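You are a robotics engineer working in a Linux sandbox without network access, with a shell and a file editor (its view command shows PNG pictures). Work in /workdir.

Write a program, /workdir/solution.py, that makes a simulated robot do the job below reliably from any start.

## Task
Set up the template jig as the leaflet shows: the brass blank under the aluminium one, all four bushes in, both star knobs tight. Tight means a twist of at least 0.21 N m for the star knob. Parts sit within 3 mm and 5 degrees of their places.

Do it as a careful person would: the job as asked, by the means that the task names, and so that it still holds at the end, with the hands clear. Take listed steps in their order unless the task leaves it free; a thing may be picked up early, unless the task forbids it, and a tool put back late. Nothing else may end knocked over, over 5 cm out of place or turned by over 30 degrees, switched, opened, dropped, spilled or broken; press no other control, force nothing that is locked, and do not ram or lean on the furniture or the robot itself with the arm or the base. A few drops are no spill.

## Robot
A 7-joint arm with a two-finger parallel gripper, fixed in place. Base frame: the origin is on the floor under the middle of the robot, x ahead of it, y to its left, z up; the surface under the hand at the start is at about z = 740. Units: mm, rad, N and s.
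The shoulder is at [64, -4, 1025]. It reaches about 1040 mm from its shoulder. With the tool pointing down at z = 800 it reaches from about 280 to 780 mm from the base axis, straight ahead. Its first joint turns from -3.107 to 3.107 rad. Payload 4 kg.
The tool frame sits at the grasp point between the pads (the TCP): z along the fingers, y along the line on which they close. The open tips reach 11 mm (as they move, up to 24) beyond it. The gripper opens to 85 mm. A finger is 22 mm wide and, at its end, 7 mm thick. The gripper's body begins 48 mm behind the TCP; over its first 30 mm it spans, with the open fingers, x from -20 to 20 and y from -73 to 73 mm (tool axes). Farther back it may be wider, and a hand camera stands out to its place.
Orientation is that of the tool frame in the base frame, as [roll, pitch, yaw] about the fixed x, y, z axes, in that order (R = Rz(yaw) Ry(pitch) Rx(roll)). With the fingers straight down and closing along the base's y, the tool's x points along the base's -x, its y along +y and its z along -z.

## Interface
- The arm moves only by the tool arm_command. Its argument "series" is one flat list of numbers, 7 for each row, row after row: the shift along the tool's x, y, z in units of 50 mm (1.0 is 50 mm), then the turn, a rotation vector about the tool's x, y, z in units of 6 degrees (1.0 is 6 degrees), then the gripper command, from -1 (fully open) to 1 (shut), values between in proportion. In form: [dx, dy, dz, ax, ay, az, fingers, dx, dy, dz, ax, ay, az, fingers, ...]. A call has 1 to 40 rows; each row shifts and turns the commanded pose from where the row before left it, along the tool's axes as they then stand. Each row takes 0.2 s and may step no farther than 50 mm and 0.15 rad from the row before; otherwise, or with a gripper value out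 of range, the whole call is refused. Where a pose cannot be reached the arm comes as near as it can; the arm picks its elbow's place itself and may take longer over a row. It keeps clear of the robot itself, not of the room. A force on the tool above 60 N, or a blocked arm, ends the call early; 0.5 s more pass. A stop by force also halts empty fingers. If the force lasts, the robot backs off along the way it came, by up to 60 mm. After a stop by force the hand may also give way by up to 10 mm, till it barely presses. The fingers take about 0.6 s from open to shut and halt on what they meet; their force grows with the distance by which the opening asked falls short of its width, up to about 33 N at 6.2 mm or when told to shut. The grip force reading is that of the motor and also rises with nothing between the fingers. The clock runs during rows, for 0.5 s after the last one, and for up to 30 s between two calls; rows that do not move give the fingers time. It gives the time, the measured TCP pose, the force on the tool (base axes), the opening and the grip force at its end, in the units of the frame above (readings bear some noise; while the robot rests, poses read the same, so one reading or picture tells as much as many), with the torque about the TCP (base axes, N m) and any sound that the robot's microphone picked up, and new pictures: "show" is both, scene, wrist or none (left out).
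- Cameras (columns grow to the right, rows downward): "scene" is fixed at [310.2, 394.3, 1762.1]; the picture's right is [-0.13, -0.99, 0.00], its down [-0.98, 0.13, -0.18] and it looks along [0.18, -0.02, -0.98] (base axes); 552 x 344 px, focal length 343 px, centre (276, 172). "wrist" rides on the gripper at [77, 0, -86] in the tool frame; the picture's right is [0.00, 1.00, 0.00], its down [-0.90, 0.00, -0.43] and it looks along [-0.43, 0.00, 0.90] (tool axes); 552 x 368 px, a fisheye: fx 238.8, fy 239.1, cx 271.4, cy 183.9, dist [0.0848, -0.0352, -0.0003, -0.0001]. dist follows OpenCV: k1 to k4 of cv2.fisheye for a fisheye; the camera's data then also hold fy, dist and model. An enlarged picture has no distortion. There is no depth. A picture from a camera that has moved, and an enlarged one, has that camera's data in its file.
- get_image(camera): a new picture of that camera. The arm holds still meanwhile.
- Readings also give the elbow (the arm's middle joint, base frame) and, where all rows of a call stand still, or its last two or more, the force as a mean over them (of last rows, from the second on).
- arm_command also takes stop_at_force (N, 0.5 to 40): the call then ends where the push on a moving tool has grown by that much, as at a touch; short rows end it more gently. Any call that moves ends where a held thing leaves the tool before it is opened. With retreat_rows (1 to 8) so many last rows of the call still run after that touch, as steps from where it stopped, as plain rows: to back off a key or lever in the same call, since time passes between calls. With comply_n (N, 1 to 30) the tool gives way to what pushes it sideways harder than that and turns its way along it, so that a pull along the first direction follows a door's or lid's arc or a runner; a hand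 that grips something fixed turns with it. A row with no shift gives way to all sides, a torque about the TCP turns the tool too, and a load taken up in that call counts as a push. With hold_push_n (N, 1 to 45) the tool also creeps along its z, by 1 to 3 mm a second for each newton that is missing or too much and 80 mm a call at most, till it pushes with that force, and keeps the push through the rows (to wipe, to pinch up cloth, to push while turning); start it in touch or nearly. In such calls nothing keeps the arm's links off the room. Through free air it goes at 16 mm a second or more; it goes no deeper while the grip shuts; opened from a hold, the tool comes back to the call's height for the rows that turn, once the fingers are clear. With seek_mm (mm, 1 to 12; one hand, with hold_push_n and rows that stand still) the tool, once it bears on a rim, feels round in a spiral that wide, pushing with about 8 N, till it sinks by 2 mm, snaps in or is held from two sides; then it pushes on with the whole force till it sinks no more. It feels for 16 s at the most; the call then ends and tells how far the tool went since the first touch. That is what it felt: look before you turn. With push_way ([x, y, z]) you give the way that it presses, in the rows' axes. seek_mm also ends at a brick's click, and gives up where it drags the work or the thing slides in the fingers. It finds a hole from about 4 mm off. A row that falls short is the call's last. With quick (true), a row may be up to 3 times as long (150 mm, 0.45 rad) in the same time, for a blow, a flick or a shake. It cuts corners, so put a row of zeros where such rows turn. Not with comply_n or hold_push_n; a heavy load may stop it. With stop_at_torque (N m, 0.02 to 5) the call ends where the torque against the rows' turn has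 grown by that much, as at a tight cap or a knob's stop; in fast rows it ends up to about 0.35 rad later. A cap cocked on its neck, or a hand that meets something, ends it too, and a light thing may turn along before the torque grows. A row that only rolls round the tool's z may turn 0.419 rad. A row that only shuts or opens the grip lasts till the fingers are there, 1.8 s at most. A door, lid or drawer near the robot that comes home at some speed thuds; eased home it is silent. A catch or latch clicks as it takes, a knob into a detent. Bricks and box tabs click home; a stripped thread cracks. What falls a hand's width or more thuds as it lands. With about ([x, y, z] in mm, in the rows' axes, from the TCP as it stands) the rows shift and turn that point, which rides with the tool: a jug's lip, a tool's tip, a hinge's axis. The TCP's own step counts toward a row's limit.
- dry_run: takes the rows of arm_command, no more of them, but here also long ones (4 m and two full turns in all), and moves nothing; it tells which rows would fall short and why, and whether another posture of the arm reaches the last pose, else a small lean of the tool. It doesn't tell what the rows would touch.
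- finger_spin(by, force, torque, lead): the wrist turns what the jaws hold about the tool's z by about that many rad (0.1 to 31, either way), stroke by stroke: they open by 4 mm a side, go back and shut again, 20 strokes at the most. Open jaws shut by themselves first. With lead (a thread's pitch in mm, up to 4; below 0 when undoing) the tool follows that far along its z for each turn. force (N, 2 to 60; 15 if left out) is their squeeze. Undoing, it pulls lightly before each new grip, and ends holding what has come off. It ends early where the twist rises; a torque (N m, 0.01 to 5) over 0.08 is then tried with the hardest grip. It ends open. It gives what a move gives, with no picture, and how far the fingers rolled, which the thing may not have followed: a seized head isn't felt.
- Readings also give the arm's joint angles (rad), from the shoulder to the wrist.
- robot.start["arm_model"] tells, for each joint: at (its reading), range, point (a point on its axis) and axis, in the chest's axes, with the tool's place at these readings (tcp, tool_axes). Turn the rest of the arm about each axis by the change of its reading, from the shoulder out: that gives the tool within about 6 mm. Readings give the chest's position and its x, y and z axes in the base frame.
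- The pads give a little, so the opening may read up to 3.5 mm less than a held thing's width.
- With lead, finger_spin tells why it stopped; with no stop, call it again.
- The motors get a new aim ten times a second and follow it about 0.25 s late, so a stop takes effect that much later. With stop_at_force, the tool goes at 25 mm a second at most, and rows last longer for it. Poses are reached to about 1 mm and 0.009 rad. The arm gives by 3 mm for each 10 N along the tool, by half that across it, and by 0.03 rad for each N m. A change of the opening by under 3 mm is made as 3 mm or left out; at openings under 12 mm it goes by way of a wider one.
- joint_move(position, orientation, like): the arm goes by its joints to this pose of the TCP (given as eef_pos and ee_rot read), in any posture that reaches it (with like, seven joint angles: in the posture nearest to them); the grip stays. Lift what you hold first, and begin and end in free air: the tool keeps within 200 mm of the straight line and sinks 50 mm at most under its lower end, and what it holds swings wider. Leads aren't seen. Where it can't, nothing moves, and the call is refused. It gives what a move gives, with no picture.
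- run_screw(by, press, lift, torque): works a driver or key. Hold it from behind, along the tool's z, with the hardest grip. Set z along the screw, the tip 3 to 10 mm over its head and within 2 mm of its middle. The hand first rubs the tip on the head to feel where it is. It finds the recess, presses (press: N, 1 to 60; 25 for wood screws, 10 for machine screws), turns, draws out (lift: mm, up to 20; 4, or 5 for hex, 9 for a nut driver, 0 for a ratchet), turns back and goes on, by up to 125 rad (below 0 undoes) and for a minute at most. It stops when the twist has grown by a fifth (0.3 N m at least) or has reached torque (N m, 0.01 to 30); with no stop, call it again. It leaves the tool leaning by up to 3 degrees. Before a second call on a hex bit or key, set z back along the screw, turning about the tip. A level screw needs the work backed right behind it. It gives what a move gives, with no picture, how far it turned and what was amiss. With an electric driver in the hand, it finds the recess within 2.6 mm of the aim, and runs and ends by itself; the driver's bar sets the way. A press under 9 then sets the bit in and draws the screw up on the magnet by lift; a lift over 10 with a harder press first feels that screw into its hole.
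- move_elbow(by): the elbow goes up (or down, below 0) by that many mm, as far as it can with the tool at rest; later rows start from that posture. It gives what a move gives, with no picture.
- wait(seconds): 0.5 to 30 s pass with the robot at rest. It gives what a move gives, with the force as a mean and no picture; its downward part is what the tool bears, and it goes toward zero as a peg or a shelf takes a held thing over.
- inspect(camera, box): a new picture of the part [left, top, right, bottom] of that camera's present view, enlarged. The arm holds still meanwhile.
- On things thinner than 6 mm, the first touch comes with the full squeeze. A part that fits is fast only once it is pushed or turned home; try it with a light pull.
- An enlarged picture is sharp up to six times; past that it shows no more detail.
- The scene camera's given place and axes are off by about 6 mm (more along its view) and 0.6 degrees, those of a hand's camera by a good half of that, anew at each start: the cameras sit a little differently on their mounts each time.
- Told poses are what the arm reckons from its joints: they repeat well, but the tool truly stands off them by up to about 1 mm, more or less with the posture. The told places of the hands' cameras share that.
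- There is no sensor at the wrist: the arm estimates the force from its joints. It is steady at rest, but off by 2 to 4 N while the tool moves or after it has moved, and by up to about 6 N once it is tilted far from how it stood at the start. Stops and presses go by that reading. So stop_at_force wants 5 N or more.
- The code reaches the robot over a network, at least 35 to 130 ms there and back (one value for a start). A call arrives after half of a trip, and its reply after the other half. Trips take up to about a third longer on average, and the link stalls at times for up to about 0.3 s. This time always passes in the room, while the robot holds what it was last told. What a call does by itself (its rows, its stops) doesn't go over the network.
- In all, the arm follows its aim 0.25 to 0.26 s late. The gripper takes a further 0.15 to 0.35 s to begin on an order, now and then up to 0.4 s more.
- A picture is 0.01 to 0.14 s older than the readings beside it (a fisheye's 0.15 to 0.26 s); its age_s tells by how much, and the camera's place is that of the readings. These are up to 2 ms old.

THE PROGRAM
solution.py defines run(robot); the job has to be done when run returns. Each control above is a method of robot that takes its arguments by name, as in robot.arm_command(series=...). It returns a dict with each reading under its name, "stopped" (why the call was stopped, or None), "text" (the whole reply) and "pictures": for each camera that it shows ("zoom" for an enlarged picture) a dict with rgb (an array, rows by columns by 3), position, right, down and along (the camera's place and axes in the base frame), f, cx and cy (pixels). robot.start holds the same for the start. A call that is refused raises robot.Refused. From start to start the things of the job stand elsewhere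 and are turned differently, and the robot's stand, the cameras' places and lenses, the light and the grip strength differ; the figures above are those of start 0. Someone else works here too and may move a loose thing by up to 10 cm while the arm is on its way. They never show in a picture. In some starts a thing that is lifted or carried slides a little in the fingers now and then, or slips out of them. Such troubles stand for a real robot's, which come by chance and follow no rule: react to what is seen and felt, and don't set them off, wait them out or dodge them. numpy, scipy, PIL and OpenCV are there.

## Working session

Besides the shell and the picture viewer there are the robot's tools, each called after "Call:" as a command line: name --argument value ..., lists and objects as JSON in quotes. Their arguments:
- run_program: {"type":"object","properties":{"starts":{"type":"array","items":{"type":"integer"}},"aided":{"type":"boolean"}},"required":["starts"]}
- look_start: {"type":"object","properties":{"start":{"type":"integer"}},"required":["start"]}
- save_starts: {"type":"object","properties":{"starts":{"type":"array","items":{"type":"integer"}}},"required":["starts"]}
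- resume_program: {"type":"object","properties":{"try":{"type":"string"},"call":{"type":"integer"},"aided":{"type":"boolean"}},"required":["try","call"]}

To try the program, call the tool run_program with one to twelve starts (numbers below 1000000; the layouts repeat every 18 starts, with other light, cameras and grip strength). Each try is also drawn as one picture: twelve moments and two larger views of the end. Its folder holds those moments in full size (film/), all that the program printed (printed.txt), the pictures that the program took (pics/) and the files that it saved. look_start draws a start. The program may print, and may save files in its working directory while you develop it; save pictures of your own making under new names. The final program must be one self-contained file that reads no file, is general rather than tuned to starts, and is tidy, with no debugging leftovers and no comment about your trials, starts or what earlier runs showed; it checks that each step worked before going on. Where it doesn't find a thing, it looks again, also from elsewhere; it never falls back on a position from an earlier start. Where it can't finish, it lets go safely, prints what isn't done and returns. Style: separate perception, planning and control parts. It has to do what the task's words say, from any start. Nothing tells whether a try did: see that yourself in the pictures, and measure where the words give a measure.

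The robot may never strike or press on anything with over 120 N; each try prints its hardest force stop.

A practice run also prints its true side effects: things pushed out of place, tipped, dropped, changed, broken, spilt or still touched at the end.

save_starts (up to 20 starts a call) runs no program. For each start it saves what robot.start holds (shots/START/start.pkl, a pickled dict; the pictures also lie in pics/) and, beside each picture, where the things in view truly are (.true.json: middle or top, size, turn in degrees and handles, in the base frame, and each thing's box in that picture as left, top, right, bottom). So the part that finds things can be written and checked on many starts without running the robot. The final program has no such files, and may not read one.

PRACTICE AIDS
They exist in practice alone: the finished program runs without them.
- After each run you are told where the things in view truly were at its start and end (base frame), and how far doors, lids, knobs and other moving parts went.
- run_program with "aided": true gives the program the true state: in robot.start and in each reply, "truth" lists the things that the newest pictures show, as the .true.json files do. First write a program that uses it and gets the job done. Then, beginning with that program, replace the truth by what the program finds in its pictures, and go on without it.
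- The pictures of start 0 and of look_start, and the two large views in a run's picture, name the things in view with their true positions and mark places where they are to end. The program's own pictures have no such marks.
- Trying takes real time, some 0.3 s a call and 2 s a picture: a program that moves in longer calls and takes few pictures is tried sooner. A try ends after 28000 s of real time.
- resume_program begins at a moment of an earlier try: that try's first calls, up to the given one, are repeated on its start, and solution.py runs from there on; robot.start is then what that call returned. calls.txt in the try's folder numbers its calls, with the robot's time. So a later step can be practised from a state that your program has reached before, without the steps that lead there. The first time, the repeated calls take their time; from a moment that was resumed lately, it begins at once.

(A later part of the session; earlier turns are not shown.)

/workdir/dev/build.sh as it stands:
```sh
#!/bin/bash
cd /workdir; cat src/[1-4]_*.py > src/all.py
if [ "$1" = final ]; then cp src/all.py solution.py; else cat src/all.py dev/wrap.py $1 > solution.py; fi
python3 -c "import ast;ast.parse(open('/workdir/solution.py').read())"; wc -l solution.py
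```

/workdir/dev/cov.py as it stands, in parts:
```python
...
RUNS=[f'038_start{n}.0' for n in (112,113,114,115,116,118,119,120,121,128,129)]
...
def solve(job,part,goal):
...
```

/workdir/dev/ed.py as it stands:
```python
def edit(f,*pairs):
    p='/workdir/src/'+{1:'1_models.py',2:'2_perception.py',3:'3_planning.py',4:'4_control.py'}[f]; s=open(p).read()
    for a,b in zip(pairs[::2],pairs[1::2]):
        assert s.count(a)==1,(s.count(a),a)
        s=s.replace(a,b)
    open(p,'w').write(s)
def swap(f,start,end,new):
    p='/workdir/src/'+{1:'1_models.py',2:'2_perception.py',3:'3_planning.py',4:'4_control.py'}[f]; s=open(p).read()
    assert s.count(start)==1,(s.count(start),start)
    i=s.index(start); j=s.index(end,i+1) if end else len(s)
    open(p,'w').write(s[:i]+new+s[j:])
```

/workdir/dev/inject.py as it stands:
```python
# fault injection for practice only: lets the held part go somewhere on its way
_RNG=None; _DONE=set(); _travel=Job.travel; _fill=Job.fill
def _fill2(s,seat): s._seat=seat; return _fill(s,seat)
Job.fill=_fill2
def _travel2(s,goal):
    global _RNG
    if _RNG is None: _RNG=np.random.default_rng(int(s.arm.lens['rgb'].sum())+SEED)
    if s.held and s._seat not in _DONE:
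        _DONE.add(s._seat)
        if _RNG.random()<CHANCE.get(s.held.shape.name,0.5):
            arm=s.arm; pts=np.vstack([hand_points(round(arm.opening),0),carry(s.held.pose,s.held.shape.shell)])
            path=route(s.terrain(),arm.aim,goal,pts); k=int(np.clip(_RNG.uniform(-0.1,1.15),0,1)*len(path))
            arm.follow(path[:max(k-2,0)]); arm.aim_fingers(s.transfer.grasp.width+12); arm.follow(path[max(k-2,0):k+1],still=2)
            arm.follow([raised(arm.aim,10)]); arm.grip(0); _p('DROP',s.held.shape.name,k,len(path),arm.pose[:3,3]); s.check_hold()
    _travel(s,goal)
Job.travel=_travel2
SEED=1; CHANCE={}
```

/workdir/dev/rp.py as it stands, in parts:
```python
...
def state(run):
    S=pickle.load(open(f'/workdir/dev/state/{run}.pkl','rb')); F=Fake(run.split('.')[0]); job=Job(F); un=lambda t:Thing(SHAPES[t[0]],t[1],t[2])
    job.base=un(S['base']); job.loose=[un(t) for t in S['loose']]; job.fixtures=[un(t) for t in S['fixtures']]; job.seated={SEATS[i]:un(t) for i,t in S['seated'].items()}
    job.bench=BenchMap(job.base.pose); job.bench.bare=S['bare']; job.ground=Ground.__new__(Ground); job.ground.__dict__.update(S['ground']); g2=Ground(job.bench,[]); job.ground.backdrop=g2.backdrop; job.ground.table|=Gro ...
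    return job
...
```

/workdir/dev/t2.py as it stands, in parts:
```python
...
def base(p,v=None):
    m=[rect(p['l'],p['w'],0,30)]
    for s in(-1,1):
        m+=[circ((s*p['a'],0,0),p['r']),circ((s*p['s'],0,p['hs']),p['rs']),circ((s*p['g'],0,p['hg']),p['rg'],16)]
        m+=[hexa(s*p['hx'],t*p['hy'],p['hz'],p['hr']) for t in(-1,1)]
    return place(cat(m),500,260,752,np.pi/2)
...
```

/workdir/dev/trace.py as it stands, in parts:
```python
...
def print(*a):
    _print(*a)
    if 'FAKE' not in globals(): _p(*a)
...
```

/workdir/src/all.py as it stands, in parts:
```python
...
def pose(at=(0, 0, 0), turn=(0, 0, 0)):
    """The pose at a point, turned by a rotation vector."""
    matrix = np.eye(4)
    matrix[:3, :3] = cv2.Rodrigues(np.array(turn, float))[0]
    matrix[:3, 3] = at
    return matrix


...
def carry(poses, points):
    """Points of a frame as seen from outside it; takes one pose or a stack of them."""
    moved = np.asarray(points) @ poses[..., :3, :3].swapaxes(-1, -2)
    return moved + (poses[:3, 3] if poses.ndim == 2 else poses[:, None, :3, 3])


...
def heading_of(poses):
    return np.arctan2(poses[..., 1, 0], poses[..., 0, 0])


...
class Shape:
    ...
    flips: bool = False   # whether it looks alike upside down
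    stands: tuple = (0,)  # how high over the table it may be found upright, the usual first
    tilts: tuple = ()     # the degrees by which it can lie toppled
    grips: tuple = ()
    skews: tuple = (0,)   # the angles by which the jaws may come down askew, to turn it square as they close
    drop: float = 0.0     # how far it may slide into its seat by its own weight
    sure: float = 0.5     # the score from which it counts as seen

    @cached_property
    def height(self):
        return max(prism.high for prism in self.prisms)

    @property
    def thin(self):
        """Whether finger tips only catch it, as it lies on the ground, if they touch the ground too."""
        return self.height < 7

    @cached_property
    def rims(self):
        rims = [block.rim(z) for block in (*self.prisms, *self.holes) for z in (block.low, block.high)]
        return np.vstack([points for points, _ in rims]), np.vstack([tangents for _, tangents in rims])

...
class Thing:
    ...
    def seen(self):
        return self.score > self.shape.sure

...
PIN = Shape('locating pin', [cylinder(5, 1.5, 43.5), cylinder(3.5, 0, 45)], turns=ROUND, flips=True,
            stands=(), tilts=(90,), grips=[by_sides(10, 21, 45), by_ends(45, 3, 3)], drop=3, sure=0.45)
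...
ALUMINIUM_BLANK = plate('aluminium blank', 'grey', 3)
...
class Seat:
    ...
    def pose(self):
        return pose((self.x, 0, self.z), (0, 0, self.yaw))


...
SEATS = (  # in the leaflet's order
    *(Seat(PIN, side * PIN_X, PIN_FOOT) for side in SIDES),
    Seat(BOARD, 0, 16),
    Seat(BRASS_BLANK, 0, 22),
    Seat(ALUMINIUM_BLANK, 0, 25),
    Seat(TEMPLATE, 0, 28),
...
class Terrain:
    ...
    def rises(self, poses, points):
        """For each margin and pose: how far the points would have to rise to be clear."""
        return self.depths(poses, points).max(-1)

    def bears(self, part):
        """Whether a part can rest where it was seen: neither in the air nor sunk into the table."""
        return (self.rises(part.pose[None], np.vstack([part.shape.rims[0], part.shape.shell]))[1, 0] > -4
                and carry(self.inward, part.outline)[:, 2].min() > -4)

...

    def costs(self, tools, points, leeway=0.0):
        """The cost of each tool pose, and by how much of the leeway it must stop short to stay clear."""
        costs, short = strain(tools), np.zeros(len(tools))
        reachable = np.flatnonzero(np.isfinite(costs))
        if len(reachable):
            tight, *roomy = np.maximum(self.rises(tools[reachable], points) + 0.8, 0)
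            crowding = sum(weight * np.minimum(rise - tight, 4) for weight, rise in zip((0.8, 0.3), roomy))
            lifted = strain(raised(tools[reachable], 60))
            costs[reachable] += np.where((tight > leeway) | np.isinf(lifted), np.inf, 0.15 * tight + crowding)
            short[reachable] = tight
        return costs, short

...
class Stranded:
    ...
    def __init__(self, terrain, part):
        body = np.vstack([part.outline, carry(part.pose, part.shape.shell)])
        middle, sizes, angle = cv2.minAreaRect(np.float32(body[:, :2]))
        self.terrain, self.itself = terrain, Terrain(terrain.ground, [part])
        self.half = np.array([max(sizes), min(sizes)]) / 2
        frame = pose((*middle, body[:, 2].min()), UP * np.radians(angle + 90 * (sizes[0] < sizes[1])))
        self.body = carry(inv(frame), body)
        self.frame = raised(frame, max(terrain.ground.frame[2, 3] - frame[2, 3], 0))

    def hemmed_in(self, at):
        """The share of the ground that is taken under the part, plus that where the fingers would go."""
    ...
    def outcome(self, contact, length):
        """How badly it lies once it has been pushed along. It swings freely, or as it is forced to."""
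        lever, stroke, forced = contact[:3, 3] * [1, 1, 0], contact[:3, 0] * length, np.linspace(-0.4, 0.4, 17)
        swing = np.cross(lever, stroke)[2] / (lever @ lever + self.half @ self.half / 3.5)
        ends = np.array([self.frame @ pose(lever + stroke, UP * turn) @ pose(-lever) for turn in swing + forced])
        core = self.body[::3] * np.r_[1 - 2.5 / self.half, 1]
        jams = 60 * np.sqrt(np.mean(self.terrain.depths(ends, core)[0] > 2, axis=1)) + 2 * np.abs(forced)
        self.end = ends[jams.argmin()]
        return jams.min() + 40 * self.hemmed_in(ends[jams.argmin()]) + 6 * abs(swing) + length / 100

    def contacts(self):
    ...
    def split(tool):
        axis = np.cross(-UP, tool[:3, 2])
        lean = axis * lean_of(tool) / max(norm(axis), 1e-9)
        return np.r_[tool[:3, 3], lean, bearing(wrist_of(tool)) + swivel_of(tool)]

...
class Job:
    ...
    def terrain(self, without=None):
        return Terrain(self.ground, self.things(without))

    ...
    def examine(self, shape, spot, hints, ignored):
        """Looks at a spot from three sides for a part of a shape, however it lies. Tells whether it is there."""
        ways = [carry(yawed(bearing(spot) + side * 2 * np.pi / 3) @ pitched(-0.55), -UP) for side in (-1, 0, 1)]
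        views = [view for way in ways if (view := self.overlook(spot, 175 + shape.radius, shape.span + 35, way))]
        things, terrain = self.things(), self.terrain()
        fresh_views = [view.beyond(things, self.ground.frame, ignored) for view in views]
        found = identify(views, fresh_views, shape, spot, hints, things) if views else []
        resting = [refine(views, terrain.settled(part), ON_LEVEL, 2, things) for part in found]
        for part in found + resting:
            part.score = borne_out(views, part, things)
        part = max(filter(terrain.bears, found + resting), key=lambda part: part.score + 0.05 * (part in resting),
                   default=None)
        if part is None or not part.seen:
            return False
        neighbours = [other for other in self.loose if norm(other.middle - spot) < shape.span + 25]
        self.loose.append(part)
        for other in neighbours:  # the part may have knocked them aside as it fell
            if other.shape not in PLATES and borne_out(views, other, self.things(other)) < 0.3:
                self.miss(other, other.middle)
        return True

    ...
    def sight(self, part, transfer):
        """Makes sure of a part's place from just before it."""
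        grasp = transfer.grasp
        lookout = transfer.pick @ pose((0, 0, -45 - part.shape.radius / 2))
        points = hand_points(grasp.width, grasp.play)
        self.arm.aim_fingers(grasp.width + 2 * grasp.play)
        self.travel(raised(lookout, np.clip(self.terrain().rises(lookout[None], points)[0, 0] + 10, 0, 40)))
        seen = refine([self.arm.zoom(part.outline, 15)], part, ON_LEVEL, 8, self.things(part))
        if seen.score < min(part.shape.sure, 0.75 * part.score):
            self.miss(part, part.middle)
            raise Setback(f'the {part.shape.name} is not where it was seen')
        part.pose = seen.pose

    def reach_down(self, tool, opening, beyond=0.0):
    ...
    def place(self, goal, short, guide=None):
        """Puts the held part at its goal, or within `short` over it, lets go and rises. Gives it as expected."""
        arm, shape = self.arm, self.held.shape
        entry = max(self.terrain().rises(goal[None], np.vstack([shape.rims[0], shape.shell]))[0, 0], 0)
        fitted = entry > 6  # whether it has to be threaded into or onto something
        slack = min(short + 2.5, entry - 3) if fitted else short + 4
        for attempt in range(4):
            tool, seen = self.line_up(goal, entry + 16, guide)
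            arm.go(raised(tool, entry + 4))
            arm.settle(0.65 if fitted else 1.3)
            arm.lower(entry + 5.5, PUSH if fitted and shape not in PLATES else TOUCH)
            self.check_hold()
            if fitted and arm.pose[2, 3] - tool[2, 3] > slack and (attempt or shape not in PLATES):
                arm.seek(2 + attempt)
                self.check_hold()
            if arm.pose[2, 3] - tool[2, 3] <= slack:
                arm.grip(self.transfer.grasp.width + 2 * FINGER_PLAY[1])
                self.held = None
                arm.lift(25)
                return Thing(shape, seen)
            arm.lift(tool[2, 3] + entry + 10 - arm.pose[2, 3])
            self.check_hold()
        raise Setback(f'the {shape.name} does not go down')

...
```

```bash
cd /workdir; cut -c1-170 runs/041_start118/trace.txt; python3 dev/mkres.py 038_start128 'last=8'
```

```text
#2 PICK heel spacer at [433.79 243.65 749.37] tilt 0.0 cost 0.7 lean 0.0/0.0 play 6.0 short 0.0 ASIDE sight 0.72
#8   hand 0.65 off [0.93 0.44 1.28] [ 0.  -0.2  0. ] guide 0.21 [0. 0.]
#10   down [-0.61  0.39  1.09] of 5.5 F [-1.0, -1.8, 6.3] 
#14   back 0.73 off [-0.69  0.64  0.01] [ 0.   0.  -0.1]
#14 Trying again: a heel spacer had to be taken out of the way.
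#19   wipe [ 8.7  21.29  0.  ] [437.1 199.4 764.7] [-5.2, -3.8, 1.2] 
#20   miss locating pin [454. 213. 744.] 0.53
#20 Trying again: the locating pin had to be pushed into the open.
#22   overlook [462. 235. 749.] True
#28   examine locating pin [450. 226. 749.] h0 -> [452.06 225.74 744.51] 0.52 tilt 90.0
#28   searched; truth []
#33   wipe [  8.89 -21.21   0.  ] [437.7 239.4 766.1] [-4.5, 2.2, 2.1] 
#34   miss locating pin [454. 225. 745.] 0.54
#34 Trying again: the locating pin had to be pushed into the open.
#36   overlook [463. 204. 749.] True
#42   examine locating pin [450. 212. 749.] h0 -> [451.77 212.76 744.07] 0.53 tilt 90.0
#42   searched; truth []
#47   wipe [ 8.71 21.29  0.  ] [428.8 176.4 762.6] [-4.3, -3.3, 2.6] 
#48   miss locating pin [454. 212. 744.] 0.58
#48 Trying again: the locating pin had to be pushed into the open.
#50   overlook [462. 234. 749.] True
#56   examine locating pin [450. 227. 749.] h0 -> [452.05 226.03 743.92] 0.53 tilt 90.0
#56   searched; truth []
#58 PICK locating pin at [450.64 225.9  744.28] tilt 90.0 cost 9.8 lean 3.1/0.0 play 6.0 short 0.0 ASIDE sight 0.60
#65   hand 0.45 off [1.41 0.39 0.02] [ 0. -0. -0.] guide 0.34 [0. 0.]
#67   down [-0.26 -0.25  0.42] of 5.5 F [-2.0, -0.6, 4.5] 
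#71   back 0.52 off [-0.54 -0.1  -0.06] [0.  0.  0.3]
#73 PICK locating pin at [541.35 521.52 766.05] tilt 0.0 cost 0.8 lean 0.0/0.0 play 6.0 short 0.0  sight 0.78
#78 Trying again: the locating pin slipped out of the fingers.
#84   examine locating pin [502. 207. 766.] h1 -> [494.29 192.33 760.6 ] 0.58 tilt 89.9
#84   searched; truth []
#86 PICK locating pin at [494.18 192.02 760.7 ] tilt 89.9 cost 3.5 lean 7.9/6.0 play 6.0 short 0.0 ASIDE sight 0.64
#92   hand 0.54 off [-0.17  0.46 -0.24] [-0.  -0.1 -0.1] guide 0.36 [0. 0.]
#94   down [ 0.81 -0.26  0.54] of 5.5 F [-0.4, -0.5, 5.9] 
#98   back 0.59 off [ 0.38 -0.38  0.15] [-0.   0.  -0.1]
#100 PICK locating pin at [382.12 202.16 744.65] tilt 89.9 cost 10.6 lean 30.1/60.0 play 6.0 short 0.0  sight 0.63
#106   hand 0.77 off [-0.58  0.43  0.15] [0.  0.4 0. ] guide 0.66 [-0.98 -0.21]
#109   down [ 0.18  0.12 -0.66] of 17.0 F [-0.1, -2.1, 4.2] 
#113   back 0.83 off [ 0.05  0.36 -0.05] [-0.   0.1 -0.1]
#116 PICK locating pin at [267.22 489.83 744.21] tilt 90.0 cost 10.8 lean 30.0/60.0 play 6.0 short 0.0  sight 0.62
#122   hand 0.75 off [-0.47  0.33 -0.17] [-0.2  0.  -0.3] guide 0.68 [0.59 0.17]
#125   down [-0.34  0.68 -0.73] of 17.0 F [-0.5, -0.1, -0.4] 
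#129   back 0.79 off [ 0.01  0.57 -0.13] [ 0.  -0.   1.6]
#131 Not done: backing board not in place; brass blank not in place; aluminium blank not in place; drill template not in place; small bush not in place; small bush not in
#131 calls 132 real 368 cpu 139
1939 solution.py
```

Call:
resume_program --try "038_start128" --call 161

```text
start 128: the program ran to its end; ended at 632 s after 118 calls; force stops 0; side effects: none; picture: runs/042_start128/film.png
truly, at the start (base frame, mm): locating pin middle [522.0, -491.0, 766.0], turned 180.0 degrees; locating pin middle [478.0, -491.0, 766.0], turned 180.0 degrees; brown backing board middle [190.0, -608.0, 755.0], turned -180.0 degrees; brass blank middle [5.0, -436.0, 753.0], turned -180.0 degrees; long aluminium blank middle [5.0, -608.0, 753.0], turned -180.0 degrees; red drill template middle [5.0, -522.0, 756.0], turned -180.0 degrees; large drill bush middle [383.0, -361.0, 749.0], turned -144.0 degrees; small drill bush middle [548.0, -650.0, 749.0], turned -147.0 degrees; small drill bush middle [318.0, -631.0, 749.0], turned -99.0 degrees; large drill bush middle [591.0, -500.0, 749.0], turned 167.0 degrees; blue heel spacer middle [578.0, -583.0, 750.0], turned 73.0 degrees; strap clamp middle [393.0, -649.0, 745.0], turned -19.0 degrees; blue heel spacer middle [586.0, -355.0, 750.0], turned 159.0 degrees; strap clamp middle [494.0, -579.0, 745.0], turned 27.0 degrees; star knob middle [263.0, -312.0, 754.0], turned 43.0 degrees; star knob middle [390.0, -253.0, 754.0], turned 48.0 degrees
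truly, at the end (base frame, mm): locating pin middle [313.0, -452.0, 767.0], turned 177.0 degrees; locating pin middle [207.0, -452.0, 767.0], turned 179.0 degrees; brown backing board middle [260.0, -451.0, 759.0], turned 180.0 degrees; long aluminium blank middle [261.0, -451.0, 766.0], turned 180.0 degrees; red drill template middle [261.0, -452.0, 772.0], turned 180.0 degrees; large drill bush middle [383.0, -361.0, 749.0], turned -144.0 degrees; small drill bush middle [272.0, -452.0, 777.0], turned 45.0 degrees; small drill bush middle [250.0, -452.0, 777.0], turned 74.0 degrees; large drill bush middle [591.0, -500.0, 749.0], turned 167.0 degrees; blue heel spacer middle [578.0, -583.0, 750.0], turned 73.0 degrees; strap clamp middle [393.0, -649.0, 745.0], turned -19.0 degrees; blue heel spacer middle [586.0, -355.0, 750.0], turned 159.0 degrees; strap clamp middle [494.0, -579.0, 745.0], turned 27.0 degrees; star knob middle [263.0, -312.0, 754.0], turned 43.0 degrees; star knob middle [390.0, -253.0, 754.0], turned 48.0 degrees; template jig leaflet middle [292.0, -818.0, 873.0], turned 178.0 degrees
Trying again: the small bush had to be pushed into the open.
Trying again: the small bush slipped out of the fingers.
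Not done: large bush not in place; large bush not in place; heel spacer not in place; heel spacer not in place; strap clamp not in place; strap clamp not in place; star knob not in place; star knob not in place; star knob not tight; star knob not tight
calls 119 real 320 cpu 73
```

```bash
cd /workdir; cut -c1-170 runs/042_start128/trace.txt
```

```text
#3   wipe [-1.82 57.97  0.  ] [ 375.4 -403.4  778.8] [-1.1, -0.8, 0.1] 
#4   miss small bush [ 348. -440.  765.] 0.00
#4 Trying again: the small bush had to be pushed into the open.
#6   overlook [ 346. -381.  749.] True
#13   examine small bush [ 346. -393.  749.] h0 -> [ 346.02 -392.76  747.98] 0.57 tilt 90.0
#13   searched; truth []
#15 PICK small bush at [ 345.47 -392.72  747.93] tilt 90.0 cost 4.1 lean 11.1/6.0 play 6.0 short 0.0 ASIDE sight 0.76
#21   hand 0.69 off [-0.2   0.03  0.29] [ 0.  0. -0.] guide 0.13 [0. 0.]
#23   down [0.26 0.04 0.59] of 5.5 F [-0.7, 1.4, 3.7] 
#27   back 0.66 off [ 1.03  1.08 -0.02] [-0.  -0.  -0.1]
#29 PICK small bush at [ 460.76 -328.37  747.49] tilt 90.0 cost 9.3 lean 30.0/60.0 play 6.0 short 0.0 ASIDE sight 0.74
#35   hand 0.81 off [ 0.17  0.17 -0.08] [-0.   0.1 -0. ] guide 0.34 [0. 0.]
#37   down [ 0.49  0.24 -0.94] of 5.5 F [1.5, 0.8, 2.2] 
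#41   back 0.85 off [ 0.56 -0.19 -0.02] [-0.  0.  0.]
#43 PICK small bush at [ 507.33 -265.62  748.31] tilt 0.0 cost 0.8 lean 0.0/0.0 play 6.0 short 2.3  sight 0.80
#50   hand 0.76 off [-0.03  0.12 -0.05] [ 0.  0. -0.] guide 0.65 [0.12 0.27]
#52   down [ 0.17 -0.08  0.13] of 13.5 F [2.2, 1.4, 3.5] 
#56   back 0.77 off [ 0.01  0.07 -0.01] [-0. -0.  0.]
#58 PICK small bush at [ 547.72 -649.78  748.26] tilt 0.0 cost 3.3 lean 24.0/24.0 play 6.0 short 2.4  sight 0.79
#63 Trying again: the small bush slipped out of the fingers.
#65   overlook [ 341. -501.  749.] True
#71   examine small bush [ 380. -555.  748.] h1 -> [ 380.53 -556.84  749.05] 0.70 tilt 180.0
#71   searched; truth []
#73 PICK small bush at [ 380.26 -557.29  749.11] tilt 180.0 cost 8.4 lean 48.0/42.0 play 6.0 short 4.6 ASIDE sight 0.73
#79   hand 0.61 off [ 0.12  0.17 -0.09] [-0.  0. -0.] guide 0.07 [0. 0.]
#81   down [ 0.02 -0.51  3.48] of 5.5 F [1.1, 2.3, 2.1] row 3: 
#85   back 0.68 off [1.34 1.37 0.11] [-0.   0.  -0.4]
#88 PICK small bush at [ 315.34 -571.23  747.69] tilt 90.0 cost 6.9 lean 42.0/48.0 play 6.0 short 0.0 ASIDE sight 0.75
#94   hand 0.81 off [-2.22  0.07 -1.44] [-0.  0. -0.] guide 0.62 [0. 0.]
#96   down [-0.25  0.1   0.27] of 5.5 F [0.2, 0.7, 3.9] 
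#100   back 0.86 off [-0.13 -0.19 -0.05] [-0.  -0.   0.1]
#102 PICK small bush at [ 379.98 -562.54  748.2 ] tilt 0.0 cost 0.9 lean 0.0/0.0 play 6.0 short 2.3  sight 0.83
#108   hand 0.76 off [-0.49  0.06 -0.13] [-0.   0.1  0. ] guide 0.71 [ 0.11 -0.05]
#111   down [ 0.19 -0.3   6.88] of 13.5 F [0.1, 2.4, 0.4] row 5: 
#112   seek [ 0.49 -0.6   0.88] it sank and bears agai t 621.6
#116   back 0.80 off [ 0.53 -0.89 -0.03] [ 0.  -0.   0.1]
#118 Not done: large bush not in place; large bush not in place; heel spacer not in place; heel spacer not in place; strap clamp not in place; strap clamp not in place; s
#118 calls 119 real 320 cpu 73
```

```bash
cd /workdir; python3 - <<'E'
exec(open('dev/ed.py').read())
edit(3,"""        return jams.min() + 40 * self.hemmed_in(ends[jams.argmin()]) + 6 * abs(swing) + length / 100
""","""        glancing = abs(np.sin(2 * heading_of(contact))) * (1 - self.half[1] / self.half[0])
        return jams.min() + 40 * self.hemmed_in(ends[jams.argmin()]) + 6 * abs(swing) + 30 * glancing + length / 100
""",'''    def costs(self, tools, points, leeway=0.0):''','''    def eased(self, part):
        """A part's pose, shifted a little if that takes it out of something that it seems to reach into."""
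        shifts = sorted((shift for shift in product(range(-4, 5), repeat=2) if norm(shift) <= 4), key=norm)
        poses = np.array([pose((*shift, 0)) @ part.pose for shift in shifts])
        return poses[np.argmax(self.rises(poses, part.shape.surface)[0] < 4)]

    def costs(self, tools, points, leeway=0.0):''',
"np.vstack([part.shape.rims[0], part.shape.shell]))[1, 0]","part.shape.surface)[1, 0]",
"body = np.vstack([part.outline, carry(part.pose, part.shape.shell)])","body = carry(part.pose, part.shape.surface)")
edit(1,'''    @cached_property
    def symmetries(self):''','''    @cached_property
    def surface(self):
        return np.vstack([self.rims[0], self.shell])

    @cached_property
    def symmetries(self):''')
edit(4,"np.vstack([shape.rims[0], shape.shell]))[0, 0]","shape.surface)[0, 0]","        part.pose = seen.pose\n","        part.pose = self.terrain(part).eased(seen)\n",
"""        neighbours = [other for other in self.loose if norm(other.middle - spot) < shape.span + 25]
        self.loose.append(part)
""","""        neighbours = [other for other in self.loose if norm(other.middle - spot) < shape.span + 25]
        self.loose.append(Thing(shape, terrain.eased(part), part.score))
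""")
E
cat > /tmp/e.py <<'E'
__name__='x'; exec(open('/workdir/dev/cov.py').read()); exec(open('/tmp/d.py').read().split('\n',1)[1])
job=state('038_start115')
part=Thing(ALUMINIUM_BLANK,pose((235.85,-578.3,740.1),(0,0,0)))
print(solve(job,part,job.base.pose@SEATS[4].pose))
job=state('038_start118'); part=[t for t in job.loose if t.shape is PIN][-1]; job.loose.remove(part); part.pose[0,3]+=2.3
print(part.middle); part.pose=job.terrain().eased(part); print(part.middle); print(solve(job,part,job.base.pose@SEATS[0].pose))
for r in RUNS:
    job=state(r); print(max(norm(job.terrain(t).eased(t)-t.pose) for t in job.loose),end=' ')
E
python3 /tmp/e.py; export OMP_NUM_THREADS=1; for s in 2019 2020 2032 2044 2059 2075 3006 3021 3071 3077 3079; do python3 dev/cov.py $s 1; done
```

```text
(True, ['push0/75/6', 'direct'])
[454.21 213.02 744.16]
[450.21 213.02 744.16]
(True, ['clear', 'aside'])
0.0 0.0 0.0 0.0 0.0 0.0 0.0 0.0 0.0 0.0 0.0 ok  2019 2 backing board [18. 80.  3.] 0 clear push0/110/7 direct 8s
ok  2020 7 small bush [-103.  -12.   24.] 90 push84/15/14 aside 10s
ok  2032 8 large bush [ 85. -24.  25.] 90 push84/75/1 direct 8s
ok  2044 7 small bush [-95. -14.  24.] 90 push50/15/6 direct 8s
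ok  2059 4 aluminium blank [85. 77.  2.] 0 push0/15/6 direct 6s
ok  2075 10 heel spacer [94. 15. 27.] 90 push84/15/6 direct 8s
ok  3006 0 locating pin [42. 59.  5.] 90 push0/15/14 aside 10s
ok  3021 3 brass blank [253.  13.  13.] 0 push0/110/3 direct 4s
ok  3071 8 large bush [14. 40. 25.] 90 push0/110/2 aside 9s
ok  3077 3 brass blank [264.  12.  14.] 0 direct 2s
ok  3079 10 heel spacer [87. 17. 27.] 90 push84/50/1 direct 7s
```

```bash
cd /workdir; cat dev/odd.py; sed -i 's/^SEED=1/SEED=2/' dev/inject.py; dev/build.sh "dev/trace.py dev/inject.py"; cp src/all.py dev/vers/043_all.py; export OMP_NUM_THREADS=1; (timeout 3000 python3 dev/cov.py 4000 500 > /tmp/cov2.txt 2>&1 &)
```

```text
# the unusual lines of traces
import sys,re,glob
for d in sorted(glob.glob(f'/workdir/runs/{sys.argv[1]}*')):
    L=[re.sub(' +',' ',l.rstrip()) for l in open(d+'/trace.txt')]
    print('==',d.split('/')[-1],L[0][4:],'| seeks',sum(' seek ' in l for l in L),'|',L[-1][5:])
    pick=''; downs=0
    for l in L[1:-1]:
        odd=False
        if 'PICK' in l:
            pick=l; downs=0; odd='ASIDE' in l or float(l.split()[-1])<0.6 or float(re.search(r'tilt (\S+)',l)[1])>3
            if odd: print('  ',l[:125]); pick=''
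            continue
        if l.split()[1]=='hand':
            v=[float(x) for x in re.findall(r'-?\d+\.\d*',l)]; downs+=1; odd=v[0]<0.52 or max(map(abs,v[1:4]))>1.5 or max(map(abs,v[4:7]))>1.5 or downs>1
        elif l.split()[1]=='back':
            v=[float(x) for x in re.findall(r'-?\d+\.\d*',l)]; odd=v[0]<0.56 or max(map(abs,v[1:4]))>1.5
        elif l.split()[1]=='knob': odd=float(l.split()[2])<0.56
        elif any(w in l for w in ('again','examine','miss','wipe','regain','overlook','DROP','searched','Stopping','lower','hook','Error')): odd=True
        if odd:
            print('  ',(pick.split(' at ')[0].split('PICK')[1] if pick else ''),l[:125]); pick=''
1967 solution.py
```

Call:
run_program --starts '[117,122,123,124,125,126]'

```text
start 117: the program ran to its end; ended at 1467 s after 505 calls; force stops 0; side effects: none; picture: runs/043_start117/film.png
truly, at the start (base frame, mm): locating pin middle [541.0, 522.0, 766.0], turned -90.0 degrees; locating pin middle [541.0, 478.0, 766.0], turned -90.0 degrees; brown backing board middle [658.0, 190.0, 755.0], turned -90.0 degrees; brass blank middle [486.0, 5.0, 753.0], turned -90.0 degrees; long aluminium blank middle [658.0, 5.0, 753.0], turned -90.0 degrees; red drill template middle [572.0, 5.0, 756.0], turned -90.0 degrees; large drill bush middle [747.0, 530.0, 749.0], turned 143.0 degrees; small drill bush middle [330.0, 91.0, 749.0], turned 133.0 degrees; small drill bush middle [399.0, 255.0, 749.0], turned -77.0 degrees; large drill bush middle [635.0, 332.0, 749.0], turned 8.0 degrees; blue heel spacer middle [680.0, 424.0, 750.0], turned 173.0 degrees; strap clamp middle [434.0, 487.0, 745.0], turned 174.0 degrees; blue heel spacer middle [411.0, 414.0, 750.0], turned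 148.0 degrees; strap clamp middle [607.0, 600.0, 745.0], turned 68.0 degrees; star knob middle [619.0, 427.0, 754.0], turned 121.0 degrees; star knob middle [309.0, 565.0, 754.0], turned 101.0 degrees
truly, at the end (base frame, mm): locating pin middle [501.0, 313.0, 767.0], turned 147.0 degrees; locating pin middle [501.0, 207.0, 767.0], turned -102.0 degrees; brown backing board middle [501.0, 260.0, 759.0], turned -90.0 degrees; brass blank middle [501.0, 260.0, 763.0], turned -90.0 degrees; long aluminium blank middle [501.0, 261.0, 766.0], turned -90.0 degrees; red drill template middle [502.0, 261.0, 772.0], turned -90.0 degrees; large drill bush middle [502.0, 295.0, 777.0], turned -135.0 degrees; small drill bush middle [502.0, 250.0, 777.0], turned 134.0 degrees; small drill bush middle [502.0, 272.0, 777.0], turned 43.0 degrees; large drill bush middle [502.0, 227.0, 777.0], turned 17.0 degrees; blue heel spacer middle [501.0, 386.0, 766.0], turned -69.0 degrees; strap clamp middle [501.0, 161.0, 781.0], turned -89.0 degrees; strap clamp middle [502.0, 360.0, 781.0], turned 90.0 degrees; star knob middle [501.0, 160.0, 801.0], turned 46.0 degrees; star knob middle [501.0, 360.0, 801.0], turned 42.0 degrees; brass thumb nut middle [569.0, -130.0, 746.0], turned 0.0 degrees
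Trying again: the locating pin slipped out of the fingers.
Trying again: the locating pin slipped out of the fingers.
Trying again: the small bush slipped out of the fingers.
Trying again: the fingers did not close on the small bush.
Trying again: the small bush slipped out of the fingers.
Trying again: the large bush slipped out of the fingers.
Trying again: the large bush is not where it was seen.
Trying again: the large bush slipped out of the fingers.
Trying again: the heel spacer slipped out of the fingers.
Trying again: the strap clamp slipped out of the fingers.
Trying again: the star knob slipped out of the fingers.
The jig is set up and both knobs are tight.
calls 506 real 1455 cpu 256

start 122: the program ran to its end; ended at 1232 s after 422 calls; force stops 0; side effects: none; picture: runs/043_start122/film.png
truly, at the start (base frame, mm): locating pin middle [522.0, -541.0, 766.0], turned 180.0 degrees; locating pin middle [478.0, -541.0, 766.0], turned 180.0 degrees; brown backing board middle [190.0, -658.0, 755.0], turned 180.0 degrees; brass blank middle [5.0, -486.0, 753.0], turned 180.0 degrees; long aluminium blank middle [5.0, -658.0, 753.0], turned 180.0 degrees; red drill template middle [5.0, -572.0, 756.0], turned 180.0 degrees; large drill bush middle [234.0, -368.0, 749.0], turned 17.0 degrees; small drill bush middle [195.0, -592.0, 749.0], turned -94.0 degrees; small drill bush middle [231.0, -555.0, 749.0], turned 109.0 degrees; large drill bush middle [242.0, -414.0, 749.0], turned -121.0 degrees; blue heel spacer middle [144.0, -412.0, 750.0], turned -60.0 degrees; strap clamp middle [331.0, -622.0, 745.0], turned 57.0 degrees; blue heel spacer middle [374.0, -327.0, 750.0], turned 93.0 degrees; strap clamp middle [435.0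, -692.0, 745.0], turned -127.0 degrees; star knob middle [581.0, -703.0, 754.0], turned 91.0 degrees; star knob middle [509.0, -364.0, 754.0], turned -50.0 degrees
truly, at the end (base frame, mm): locating pin middle [313.0, -502.0, 767.0], turned 178.0 degrees; locating pin middle [207.0, -501.0, 767.0], turned 179.0 degrees; brown backing board middle [260.0, -501.0, 759.0], turned 180.0 degrees; brass blank middle [260.0, -501.0, 763.0], turned 180.0 degrees; long aluminium blank middle [260.0, -502.0, 766.0], turned 180.0 degrees; red drill template middle [260.0, -502.0, 772.0], turned 180.0 degrees; large drill bush middle [293.0, -502.0, 777.0], turned 15.0 degrees; small drill bush middle [270.0, -502.0, 777.0], turned -45.0 degrees; small drill bush middle [248.0, -502.0, 777.0], turned 108.0 degrees; large drill bush middle [225.0, -502.0, 777.0], turned -106.0 degrees; strap clamp middle [160.0, -501.0, 781.0], turned 180.0 degrees; blue heel spacer middle [386.0, -501.0, 766.0], turned 97.0 degrees; strap clamp middle [360.0, -502.0, 781.0], turned 3.0 degrees; star knob middle [360.0, -501.0, 801.0], turned 59.0 degrees; star knob middle [160.0, -501.0, 801.0], turned -102.0 degrees; brass thumb nut middle [-130.0, -569.0, 746.0], turned -90.0 degrees
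Trying again: the backing board slipped out of the fingers.
Trying again: the brass blank slipped out of the fingers.
Trying again: the small bush slipped out of the fingers.
Trying again: the heel spacer slipped out of the fingers.
Trying again: the star knob slipped out of the fingers.
Trying again: the star knob slipped out of the fingers.
The jig is set up and both knobs are tight.
calls 423 real 1208 cpu 190

start 123: the program ran to its end; ended at 1492 s after 502 calls; force stops 0; side effects: none; picture: runs/043_start123/film.png
truly, at the start (base frame, mm): locating pin middle [522.0, -541.0, 766.0], turned 180.0 degrees; locating pin middle [478.0, -541.0, 766.0], turned 180.0 degrees; brown backing board middle [190.0, -658.0, 755.0], turned 180.0 degrees; brass blank middle [5.0, -486.0, 753.0], turned 180.0 degrees; long aluminium blank middle [5.0, -661.0, 753.0], turned -178.0 degrees; red drill template middle [5.0, -572.0, 756.0], turned 180.0 degrees; large drill bush middle [532.0, -398.0, 749.0], turned -58.0 degrees; small drill bush middle [180.0, -586.0, 749.0], turned -101.0 degrees; small drill bush middle [157.0, -446.0, 749.0], turned 107.0 degrees; large drill bush middle [287.0, -401.0, 749.0], turned 58.0 degrees; blue heel spacer middle [321.0, -609.0, 750.0], turned -34.0 degrees; strap clamp middle [408.0, -673.0, 745.0], turned -128.0 degrees; blue heel spacer middle [231.0, -398.0, 750.0], turned -120.0 degrees; strap clamp middle [330.0, -366.0, 745.0], turned 94.0 degrees; star knob middle [572.0, -486.0, 754.0], turned -144.0 degrees; star knob middle [556.0, -646.0, 754.0], turned -143.0 degrees
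truly, at the end (base frame, mm): locating pin middle [313.0, -501.0, 767.0], turned 62.0 degrees; locating pin middle [207.0, -501.0, 766.0], turned 169.0 degrees; brown backing board middle [260.0, -501.0, 759.0], turned -180.0 degrees; brass blank middle [260.0, -502.0, 763.0], turned 180.0 degrees; long aluminium blank middle [260.0, -502.0, 766.0], turned 180.0 degrees; red drill template middle [260.0, -501.0, 772.0], turned 180.0 degrees; large drill bush middle [294.0, -501.0, 777.0], turned -58.0 degrees; small drill bush middle [249.0, -501.0, 777.0], turned -101.0 degrees; small drill bush middle [270.0, -501.0, 777.0], turned 34.0 degrees; large drill bush middle [226.0, -501.0, 777.0], turned 56.0 degrees; blue heel spacer middle [386.0, -501.0, 766.0], turned -1.0 degrees; strap clamp middle [360.0, -502.0, 781.0], turned 0.0 degrees; strap clamp middle [160.0, -501.0, 781.0], turned 179.0 degrees; star knob middle [160.0, -501.0, 801.0], turned -161.0 degrees; star knob middle [360.0, -501.0, 801.0], turned -165.0 degrees; brass thumb nut middle [-130.0, -569.0, 746.0], turned -90.0 degrees
Trying again: the locating pin slipped out of the fingers.
Trying again: the locating pin slipped out of the fingers.
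Trying again: the fingers did not close on the locating pin.
Trying again: the locating pin is not where it was seen.
Trying again: the backing board slipped out of the fingers.
Trying again: the brass blank slipped out of the fingers.
Trying again: the heel spacer slipped out of the fingers.
Trying again: the strap clamp slipped out of the fingers.
Trying again: the strap clamp slipped out of the fingers.
Trying again: the fingers did not close on the strap clamp.
Trying again: the strap clamp is not where it was seen.
Trying again: the star knob slipped out of the fingers.
Trying again: the star knob slipped out of the fingers.
The jig is set up and both knobs are tight.
calls 503 real 1580 cpu 310

start 124: the program ran to its end; ended at 2922 s after 855 calls; force stops 0; side effects: none; picture: runs/043_start124/film.png
truly, at the start (base frame, mm): locating pin middle [541.0, 478.0, 766.0], turned -90.0 degrees; brown backing board middle [658.0, 190.0, 755.0], turned -90.0 degrees; brass blank middle [486.0, 5.0, 753.0], turned -90.0 degrees; long aluminium blank middle [658.0, 5.0, 753.0], turned -90.0 degrees; red drill template middle [572.0, 5.0, 756.0], turned -90.0 degrees; large drill bush middle [343.0, 496.0, 749.0], turned 140.0 degrees; small drill bush middle [339.0, 407.0, 749.0], turned 116.0 degrees; small drill bush middle [372.0, 171.0, 749.0], turned 98.0 degrees; large drill bush middle [643.0, 448.0, 749.0], turned 4.0 degrees; blue heel spacer middle [409.0, 313.0, 750.0], turned 155.0 degrees; strap clamp middle [714.0, 518.0, 745.0], turned -172.0 degrees; blue heel spacer middle [424.0, 255.0, 750.0], turned -146.0 degrees; strap clamp middle [546.0, 589.0, 745.0], turned -150.0 degrees; star knob middle [437.0, 178.0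, 754.0], turned -79.0 degrees; star knob middle [634.0, 347.0, 754.0], turned 72.0 degrees
truly, at the end (base frame, mm): brown backing board middle [501.0, 260.0, 759.0], turned -90.0 degrees; brass blank middle [501.0, 261.0, 763.0], turned -90.0 degrees; long aluminium blank middle [502.0, 261.0, 766.0], turned -90.0 degrees; red drill template middle [502.0, 261.0, 772.0], turned -90.0 degrees; large drill bush middle [502.0, 295.0, 777.0], turned 137.0 degrees; small drill bush middle [502.0, 250.0, 777.0], turned 118.0 degrees; small drill bush middle [502.0, 271.0, 777.0], turned 137.0 degrees; large drill bush middle [502.0, 226.0, 777.0], turned 17.0 degrees; strap clamp middle [500.0, 359.0, 781.0], turned 90.0 degrees; blue heel spacer middle [501.0, 134.0, 766.0], turned -138.0 degrees; strap clamp middle [501.0, 160.0, 781.0], turned -90.0 degrees; star knob middle [501.0, 160.0, 801.0], turned -131.0 degrees; star knob middle [530.0, 332.0, 791.0], turned 155.0 degrees; brass thumb nut middle [569.0, -130.0, 746.0], turned 0.0 degrees; orange top frame middle [646.0, -195.0, 753.0], turned -90.0 degrees; yellow keycap middle [569.0, -180.0, 745.0], turned -90.0 degrees
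Trying again: the brass blank slipped out of the fingers.
Trying again: the brass blank had to be pushed into the open.
Trying again: a small bush had to be taken out of the way.
Trying again: the brass blank had to be pushed into the open.
Trying again: the brass blank had to be pushed into the open.
Trying again: the brass blank had to be pushed into the open.
Trying again: the drill template slipped out of the fingers.
Trying again: the small bush slipped out of the fingers.
Trying again: the heel spacer slipped out of the fingers.
Trying again: the strap clamp slipped out of the fingers.
Trying again: the strap clamp slipped out of the fingers.
Trying again: the star knob slipped out of the fingers.
Trying again: the star knob slipped out of the fingers.
Stopping: no star knob is to be found.
Not done: star knob not in place; star knob not tight
calls 856 real 3133 cpu 1163

start 125: the program ran to its end; ended at 1688 s after 565 calls; force stops 0; side effects: none; picture: runs/043_start125/film.png
truly, at the start (base frame, mm): locating pin middle [522.0, -541.0, 766.0], turned 180.0 degrees; locating pin middle [478.0, -541.0, 766.0], turned 180.0 degrees; brown backing board middle [190.0, -658.0, 755.0], turned 180.0 degrees; brass blank middle [5.0, -486.0, 753.0], turned 180.0 degrees; long aluminium blank middle [5.0, -658.0, 753.0], turned 180.0 degrees; red drill template middle [5.0, -572.0, 756.0], turned 180.0 degrees; large drill bush middle [142.0, -592.0, 749.0], turned 5.0 degrees; small drill bush middle [89.0, -718.0, 749.0], turned 113.0 degrees; small drill bush middle [544.0, -432.0, 749.0], turned 145.0 degrees; large drill bush middle [327.0, -712.0, 749.0], turned 171.0 degrees; blue heel spacer middle [312.0, -407.0, 750.0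], turned 34.0 degrees; strap clamp middle [457.0, -693.0, 745.0], turned -26.0 degrees; blue heel spacer middle [501.0, -427.0, 750.0], turned -77.0 degrees; strap clamp middle [348.0, -635.0, 745.0], turned -61.0 degrees; star knob middle [220.0, -585.0, 754.0], turned -159.0 degrees; star knob middle [591.0, -683.0, 754.0], turned 32.0 degrees
truly, at the end (base frame, mm): locating pin middle [313.0, -501.0, 767.0], turned 176.0 degrees; locating pin middle [207.0, -502.0, 767.0], turned 169.0 degrees; brown backing board middle [260.0, -501.0, 759.0], turned -180.0 degrees; brass blank middle [260.0, -502.0, 763.0], turned -179.0 degrees; long aluminium blank middle [259.0, -502.0, 766.0], turned -180.0 degrees; red drill template middle [259.0, -502.0, 772.0], turned -180.0 degrees; large drill bush middle [225.0, -503.0, 777.0], turned 36.0 degrees; small drill bush middle [248.0, -502.0, 777.0], turned 123.0 degrees; small drill bush middle [270.0, -502.0, 777.0], turned 36.0 degrees; large drill bush middle [293.0, -502.0, 777.0], turned -164.0 degrees; blue heel spacer middle [135.0, -501.0, 766.0], turned -131.0 degrees; strap clamp middle [360.0, -502.0, 781.0], turned 0.0 degrees; blue heel spacer middle [386.0, -501.0, 766.0], turned -62.0 degrees; strap clamp middle [160.0, -501.0, 781.0], turned -180.0 degrees; star knob middle [160.0, -501.0, 801.0], turned 136.0 degrees; star knob middle [360.0, -501.0, 801.0], turned 17.0 degrees
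Trying again: the locating pin slipped out of the fingers.
Trying again: the small bush slipped out of the fingers.
Trying again: the small bush slipped out of the fingers.
Trying again: the large bush slipped out of the fingers.
Trying again: the large bush had to be pushed into the open.
Trying again: the heel spacer slipped out of the fingers.
Trying again: the heel spacer slipped out of the fingers.
Trying again: the strap clamp slipped out of the fingers.
Trying again: the strap clamp slipped out of the fingers.
Trying again: the star knob slipped out of the fingers.
Trying again: the star knob slipped out of the fingers.
The jig is set up and both knobs are tight.
calls 566 real 1797 cpu 375

start 126: the program ran to its end; ended at 1889 s after 621 calls; force stops 0; side effects: none; picture: runs/043_start126/film.png
truly, at the start (base frame, mm): locating pin middle [541.0, 522.0, 766.0], turned -90.0 degrees; locating pin middle [541.0, 478.0, 766.0], turned -90.0 degrees; brown backing board middle [658.0, 190.0, 755.0], turned -90.0 degrees; brass blank middle [486.0, 5.0, 753.0], turned -90.0 degrees; long aluminium blank middle [658.0, 5.0, 753.0], turned -90.0 degrees; red drill template middle [572.0, 5.0, 756.0], turned -90.0 degrees; large drill bush middle [587.0, 370.0, 749.0], turned 58.0 degrees; small drill bush middle [381.0, 234.0, 749.0], turned -55.0 degrees; large drill bush middle [463.0, 453.0, 749.0], turned -131.0 degrees; blue heel spacer middle [513.0, 561.0, 750.0], turned -80.0 degrees; strap clamp middle [305.0, 448.0, 745.0], turned 88.0 degrees; blue heel spacer middle [418.0, 529.0, 750.0], turned 122.0 degrees; strap clamp middle [641.0, 273.0, 745.0], turned 98.0 degrees; star knob middle [646.0, 403.0, 754.0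], turned -127.0 degrees; star knob middle [334.0, 301.0, 754.0], turned -38.0 degrees
truly, at the end (base frame, mm): locating pin middle [501.0, 313.0, 767.0], turned -90.0 degrees; locating pin middle [501.0, 207.0, 766.0], turned -130.0 degrees; brown backing board middle [501.0, 260.0, 759.0], turned -90.0 degrees; brass blank middle [502.0, 260.0, 763.0], turned -90.0 degrees; long aluminium blank middle [501.0, 260.0, 766.0], turned -90.0 degrees; red drill template middle [501.0, 260.0, 772.0], turned -91.0 degrees; large drill bush middle [501.0, 226.0, 777.0], turned 56.0 degrees; small drill bush middle [501.0, 271.0, 777.0], turned -138.0 degrees; small drill bush middle [501.0, 249.0, 777.0], turned 30.0 degrees; large drill bush middle [501.0, 294.0, 777.0], turned -40.0 degrees; blue heel spacer middle [501.0, 386.0, 766.0], turned 84.0 degrees; strap clamp middle [501.0, 360.0, 781.0], turned 90.0 degrees; strap clamp middle [501.0, 160.0, 781.0], turned -90.0 degrees; star knob middle [501.0, 360.0, 801.0], turned 162.0 degrees; star knob middle [501.0, 160.0, 801.0], turned -72.0 degrees; brass thumb nut middle [569.0, -130.0, 746.0], turned 0.0 degrees
Trying again: the locating pin slipped out of the fingers.
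Trying again: the backing board slipped out of the fingers.
Trying again: the backing board had to be pushed into the open.
Trying again: the backing board had to be pushed into the open.
Trying again: the brass blank slipped out of the fingers.
Trying again: the aluminium blank slipped out of the fingers.
Trying again: the small bush slipped out of the fingers.
Trying again: the small bush slipped out of the fingers.
Trying again: the large bush slipped out of the fingers.
Trying again: the large bush slipped out of the fingers.
Trying again: the strap clamp slipped out of the fingers.
Trying again: the strap clamp had to be pushed into the open.
Trying again: the strap clamp slipped out of the fingers.
The jig is set up and both knobs are tight.
calls 622 real 2003 cpu 518
```

```bash
cd /workdir; grep -E "BAD|Error|line" /tmp/cov2.txt; wc -l < /tmp/cov2.txt; grep -c push /tmp/cov2.txt; grep -n -A16 "DROP star" runs/043_start124/trace.txt | tail -19 | cut -c1-150; python3 dev/odd.py 043 | grep -B7 -A5 "did not close\|is not where" | cut -c1-140
```

```text
BAD 4148 7 small bush [203. 319.   9.] 0 NOPUSH 5s
BAD 4202 13 strap clamp [-346.  128.   11.] 90 NOPUSH 92s
500
16
168-#561   regain [ 0.79  0.61  0.69  1.7  -0.46  0.99 -2.21] -> [ 0.45  0.37 -0.11  1.68  0.05  1.1  -0.04]
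169-#563 PICK star knob at [634.19 346.79 753.9 ] tilt 0.0 cost 0.1 lean 0.0/0.0 play 6.0 short 0.0  sight 0.78
170:#571 DROP star knob 8 8 [500.4 360.  864.4]
171-#571 Trying again: the star knob slipped out of the fingers.
172-#577 hook examine IndexError('list index out of range')
173-#579   overlook [501. 360. 750.] True
174-#585 hook examine IndexError('list index out of range')
175-#591 hook examine IndexError('list index out of range')
176-#593   overlook [521. 360. 750.] True
177-#599 hook examine IndexError('list index out of range')
178-#601   overlook [341. 360. 750.] True
179-#608 hook examine IndexError('list index out of range')
180-#614 hook examine IndexError('list index out of range')
181-#616   overlook [701. 361. 750.] True
182-#622 hook examine IndexError('list index out of range')
183-#624   overlook [521. 560. 750.] True
184-#630 hook examine IndexError('list index out of range')
185-#636 hook examine IndexError('list index out of range')
186-#638   overlook [521. 160. 750.] True
    #72 searched; truth []
   #74 PICK locating pin at [512.18 424.24 753.66] tilt 66.3 cost 6.3 lean 19.3/48.0 play 6.0 short 1.5 sight 0.50
    small bush #155 DROP small bush 0 6 [399.2 255.5 830.5]
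    #155 Trying again: the small bush slipped out of the fingers.
    #161 examine small bush [399. 255. 749.] h1 -> [409.14 266.32 747.95] 0.60 tilt 90.0
    #161 searched; truth []
   #163 PICK small bush at [409.01 265.9 748.07] tilt 90.0 cost 9.2 lean 30.0/60.0 play 6.0 short 0.9 ASIDE sight 0.81
    #166 Trying again: the fingers did not close on the small bush.
   #168 PICK small bush at [409.06 265.86 748.18] tilt 90.0 cost 12.2 lean 30.0/60.0 play 6.0 short 0.9 ASIDE sight 0.80
    small bush #203 DROP small bush 2 12 [331.4 445.5 837.2]
    #203 Trying again: the small bush slipped out of the fingers.
    #209 examine small bush [332. 443. 749.] h1 -> [331.12 444.17 748.98] 0.75 tilt 0.0
    #209 searched; truth []
    large bush #234 DROP large bush 7 10 [502.7 227.8 839.7]
    #234 Trying again: the large bush slipped out of the fingers.
    #240 examine large bush [502. 227. 777.] h1 -> none 0.00
    #242 overlook [503. 228. 750.] True
    #248 examine large bush [570. 257. 749.] h1 -> [572.5 257.43 748.79] 0.72 tilt 180.0
    #248 searched; truth []
    #250 miss large bush [573. 257. 749.] 0.15
    #250 Trying again: the large bush is not where it was seen.
    #252 overlook [573. 257. 750.] True
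    #258 examine large bush [662. 296. 750.] h0 -> [663.57 296.68 749.3 ] 0.75 tilt 180.0
    #258 searched; truth []
   #260 PICK large bush at [664.34 296.47 749.32] tilt 180.0 cost 8.2 lean 48.0/42.0 play 6.0 short 3.1 ASIDE sight 0.84
   #275 PICK large bush at [331.55 443.17 749.25] tilt 90.0 cost 11.0 lean 42.0/48.0 play 6.0 short 1.1 sight 0.75
--
    #50 examine locating pin [ 207. -501. 767.] h1 -> [ 207.58 -500.75 766.28] 0.74 tilt 0.1
    #50 searched; truth []
    locating pin #60 DROP locating pin 9 13 [ 308.7 -494.1 871.8]
    #60 Trying again: the locating pin slipped out of the fingers.
    #66 examine locating pin [ 313. -501. 767.] h1 -> [ 344.38 -508.38 761.66] 0.60 tilt 90.0
    #66 searched; truth []
   #69 PICK locating pin at [ 342.79 -507.29 761.45] tilt 90.0 cost 9.7 lean 42.0/48.0 play 6.0 short 0.0 sight 0.76
    #74 Trying again: the fingers did not close on the locating pin.
    #76 miss locating pin [ 343. -507. 761.] 0.18
    #76 Trying again: the locating pin is not where it was seen.
    #78 overlook [ 343. -507. 750.] True
    #84 examine locating pin [ 334. -591. 750.] h0 -> [ 333.19 -591.67 744.9 ] 0.53 tilt 90.0
    #84 searched; truth []
   #87 PICK locating pin at [ 332.48 -591.57 744.88] tilt 90.0 cost 4.8 lean 6.0/6.0 play 6.0 short 0.0 ASIDE sight 0.74
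   #101 PICK locating pin at [ 516.14 -268.75 744.76] tilt 90.0 cost 9.9 lean 30.0/60.0 play 6.0 short 0.0 sight 0.75
--
    strap clamp #350 DROP strap clamp 24 29 [ 360.5 -525.1 852.4]
    #350 Trying again: the strap clamp slipped out of the fingers.
    #357 examine strap clamp [ 360. -501. 781.] h1 -> none 0.28
    #359 overlook [ 369. -526. 750.] True
    #365 examine strap clamp [ 372. -582. 750.] h0 -> [ 376.82 -568.65 754.88] 0.74 tilt 15.6
    #365 searched; truth []
   #367 PICK strap clamp at [ 377.22 -568.88 754.8 ] tilt 15.6 cost 2.4 lean 12.1/24.0 play 6.0 short 0.0 sight 0.82
    #372 Trying again: the fingers did not close on the strap clamp.
    #374 miss strap clamp [ 377. -569. 755.] 0.11
    #374 Trying again: the strap clamp is not where it was seen.
    #376 overlook [ 377. -569. 750.] True
    #383 examine strap clamp [ 318. -599. 745.] h1 -> [ 318.32 -598.95 745.33] 0.79 tilt 0.1
    #383 searched; truth []
    star knob #407 DROP star knob 5 15 [ 469.6 -489.5 858.9]
    #407 Trying again: the star knob slipped out of the fingers.
```

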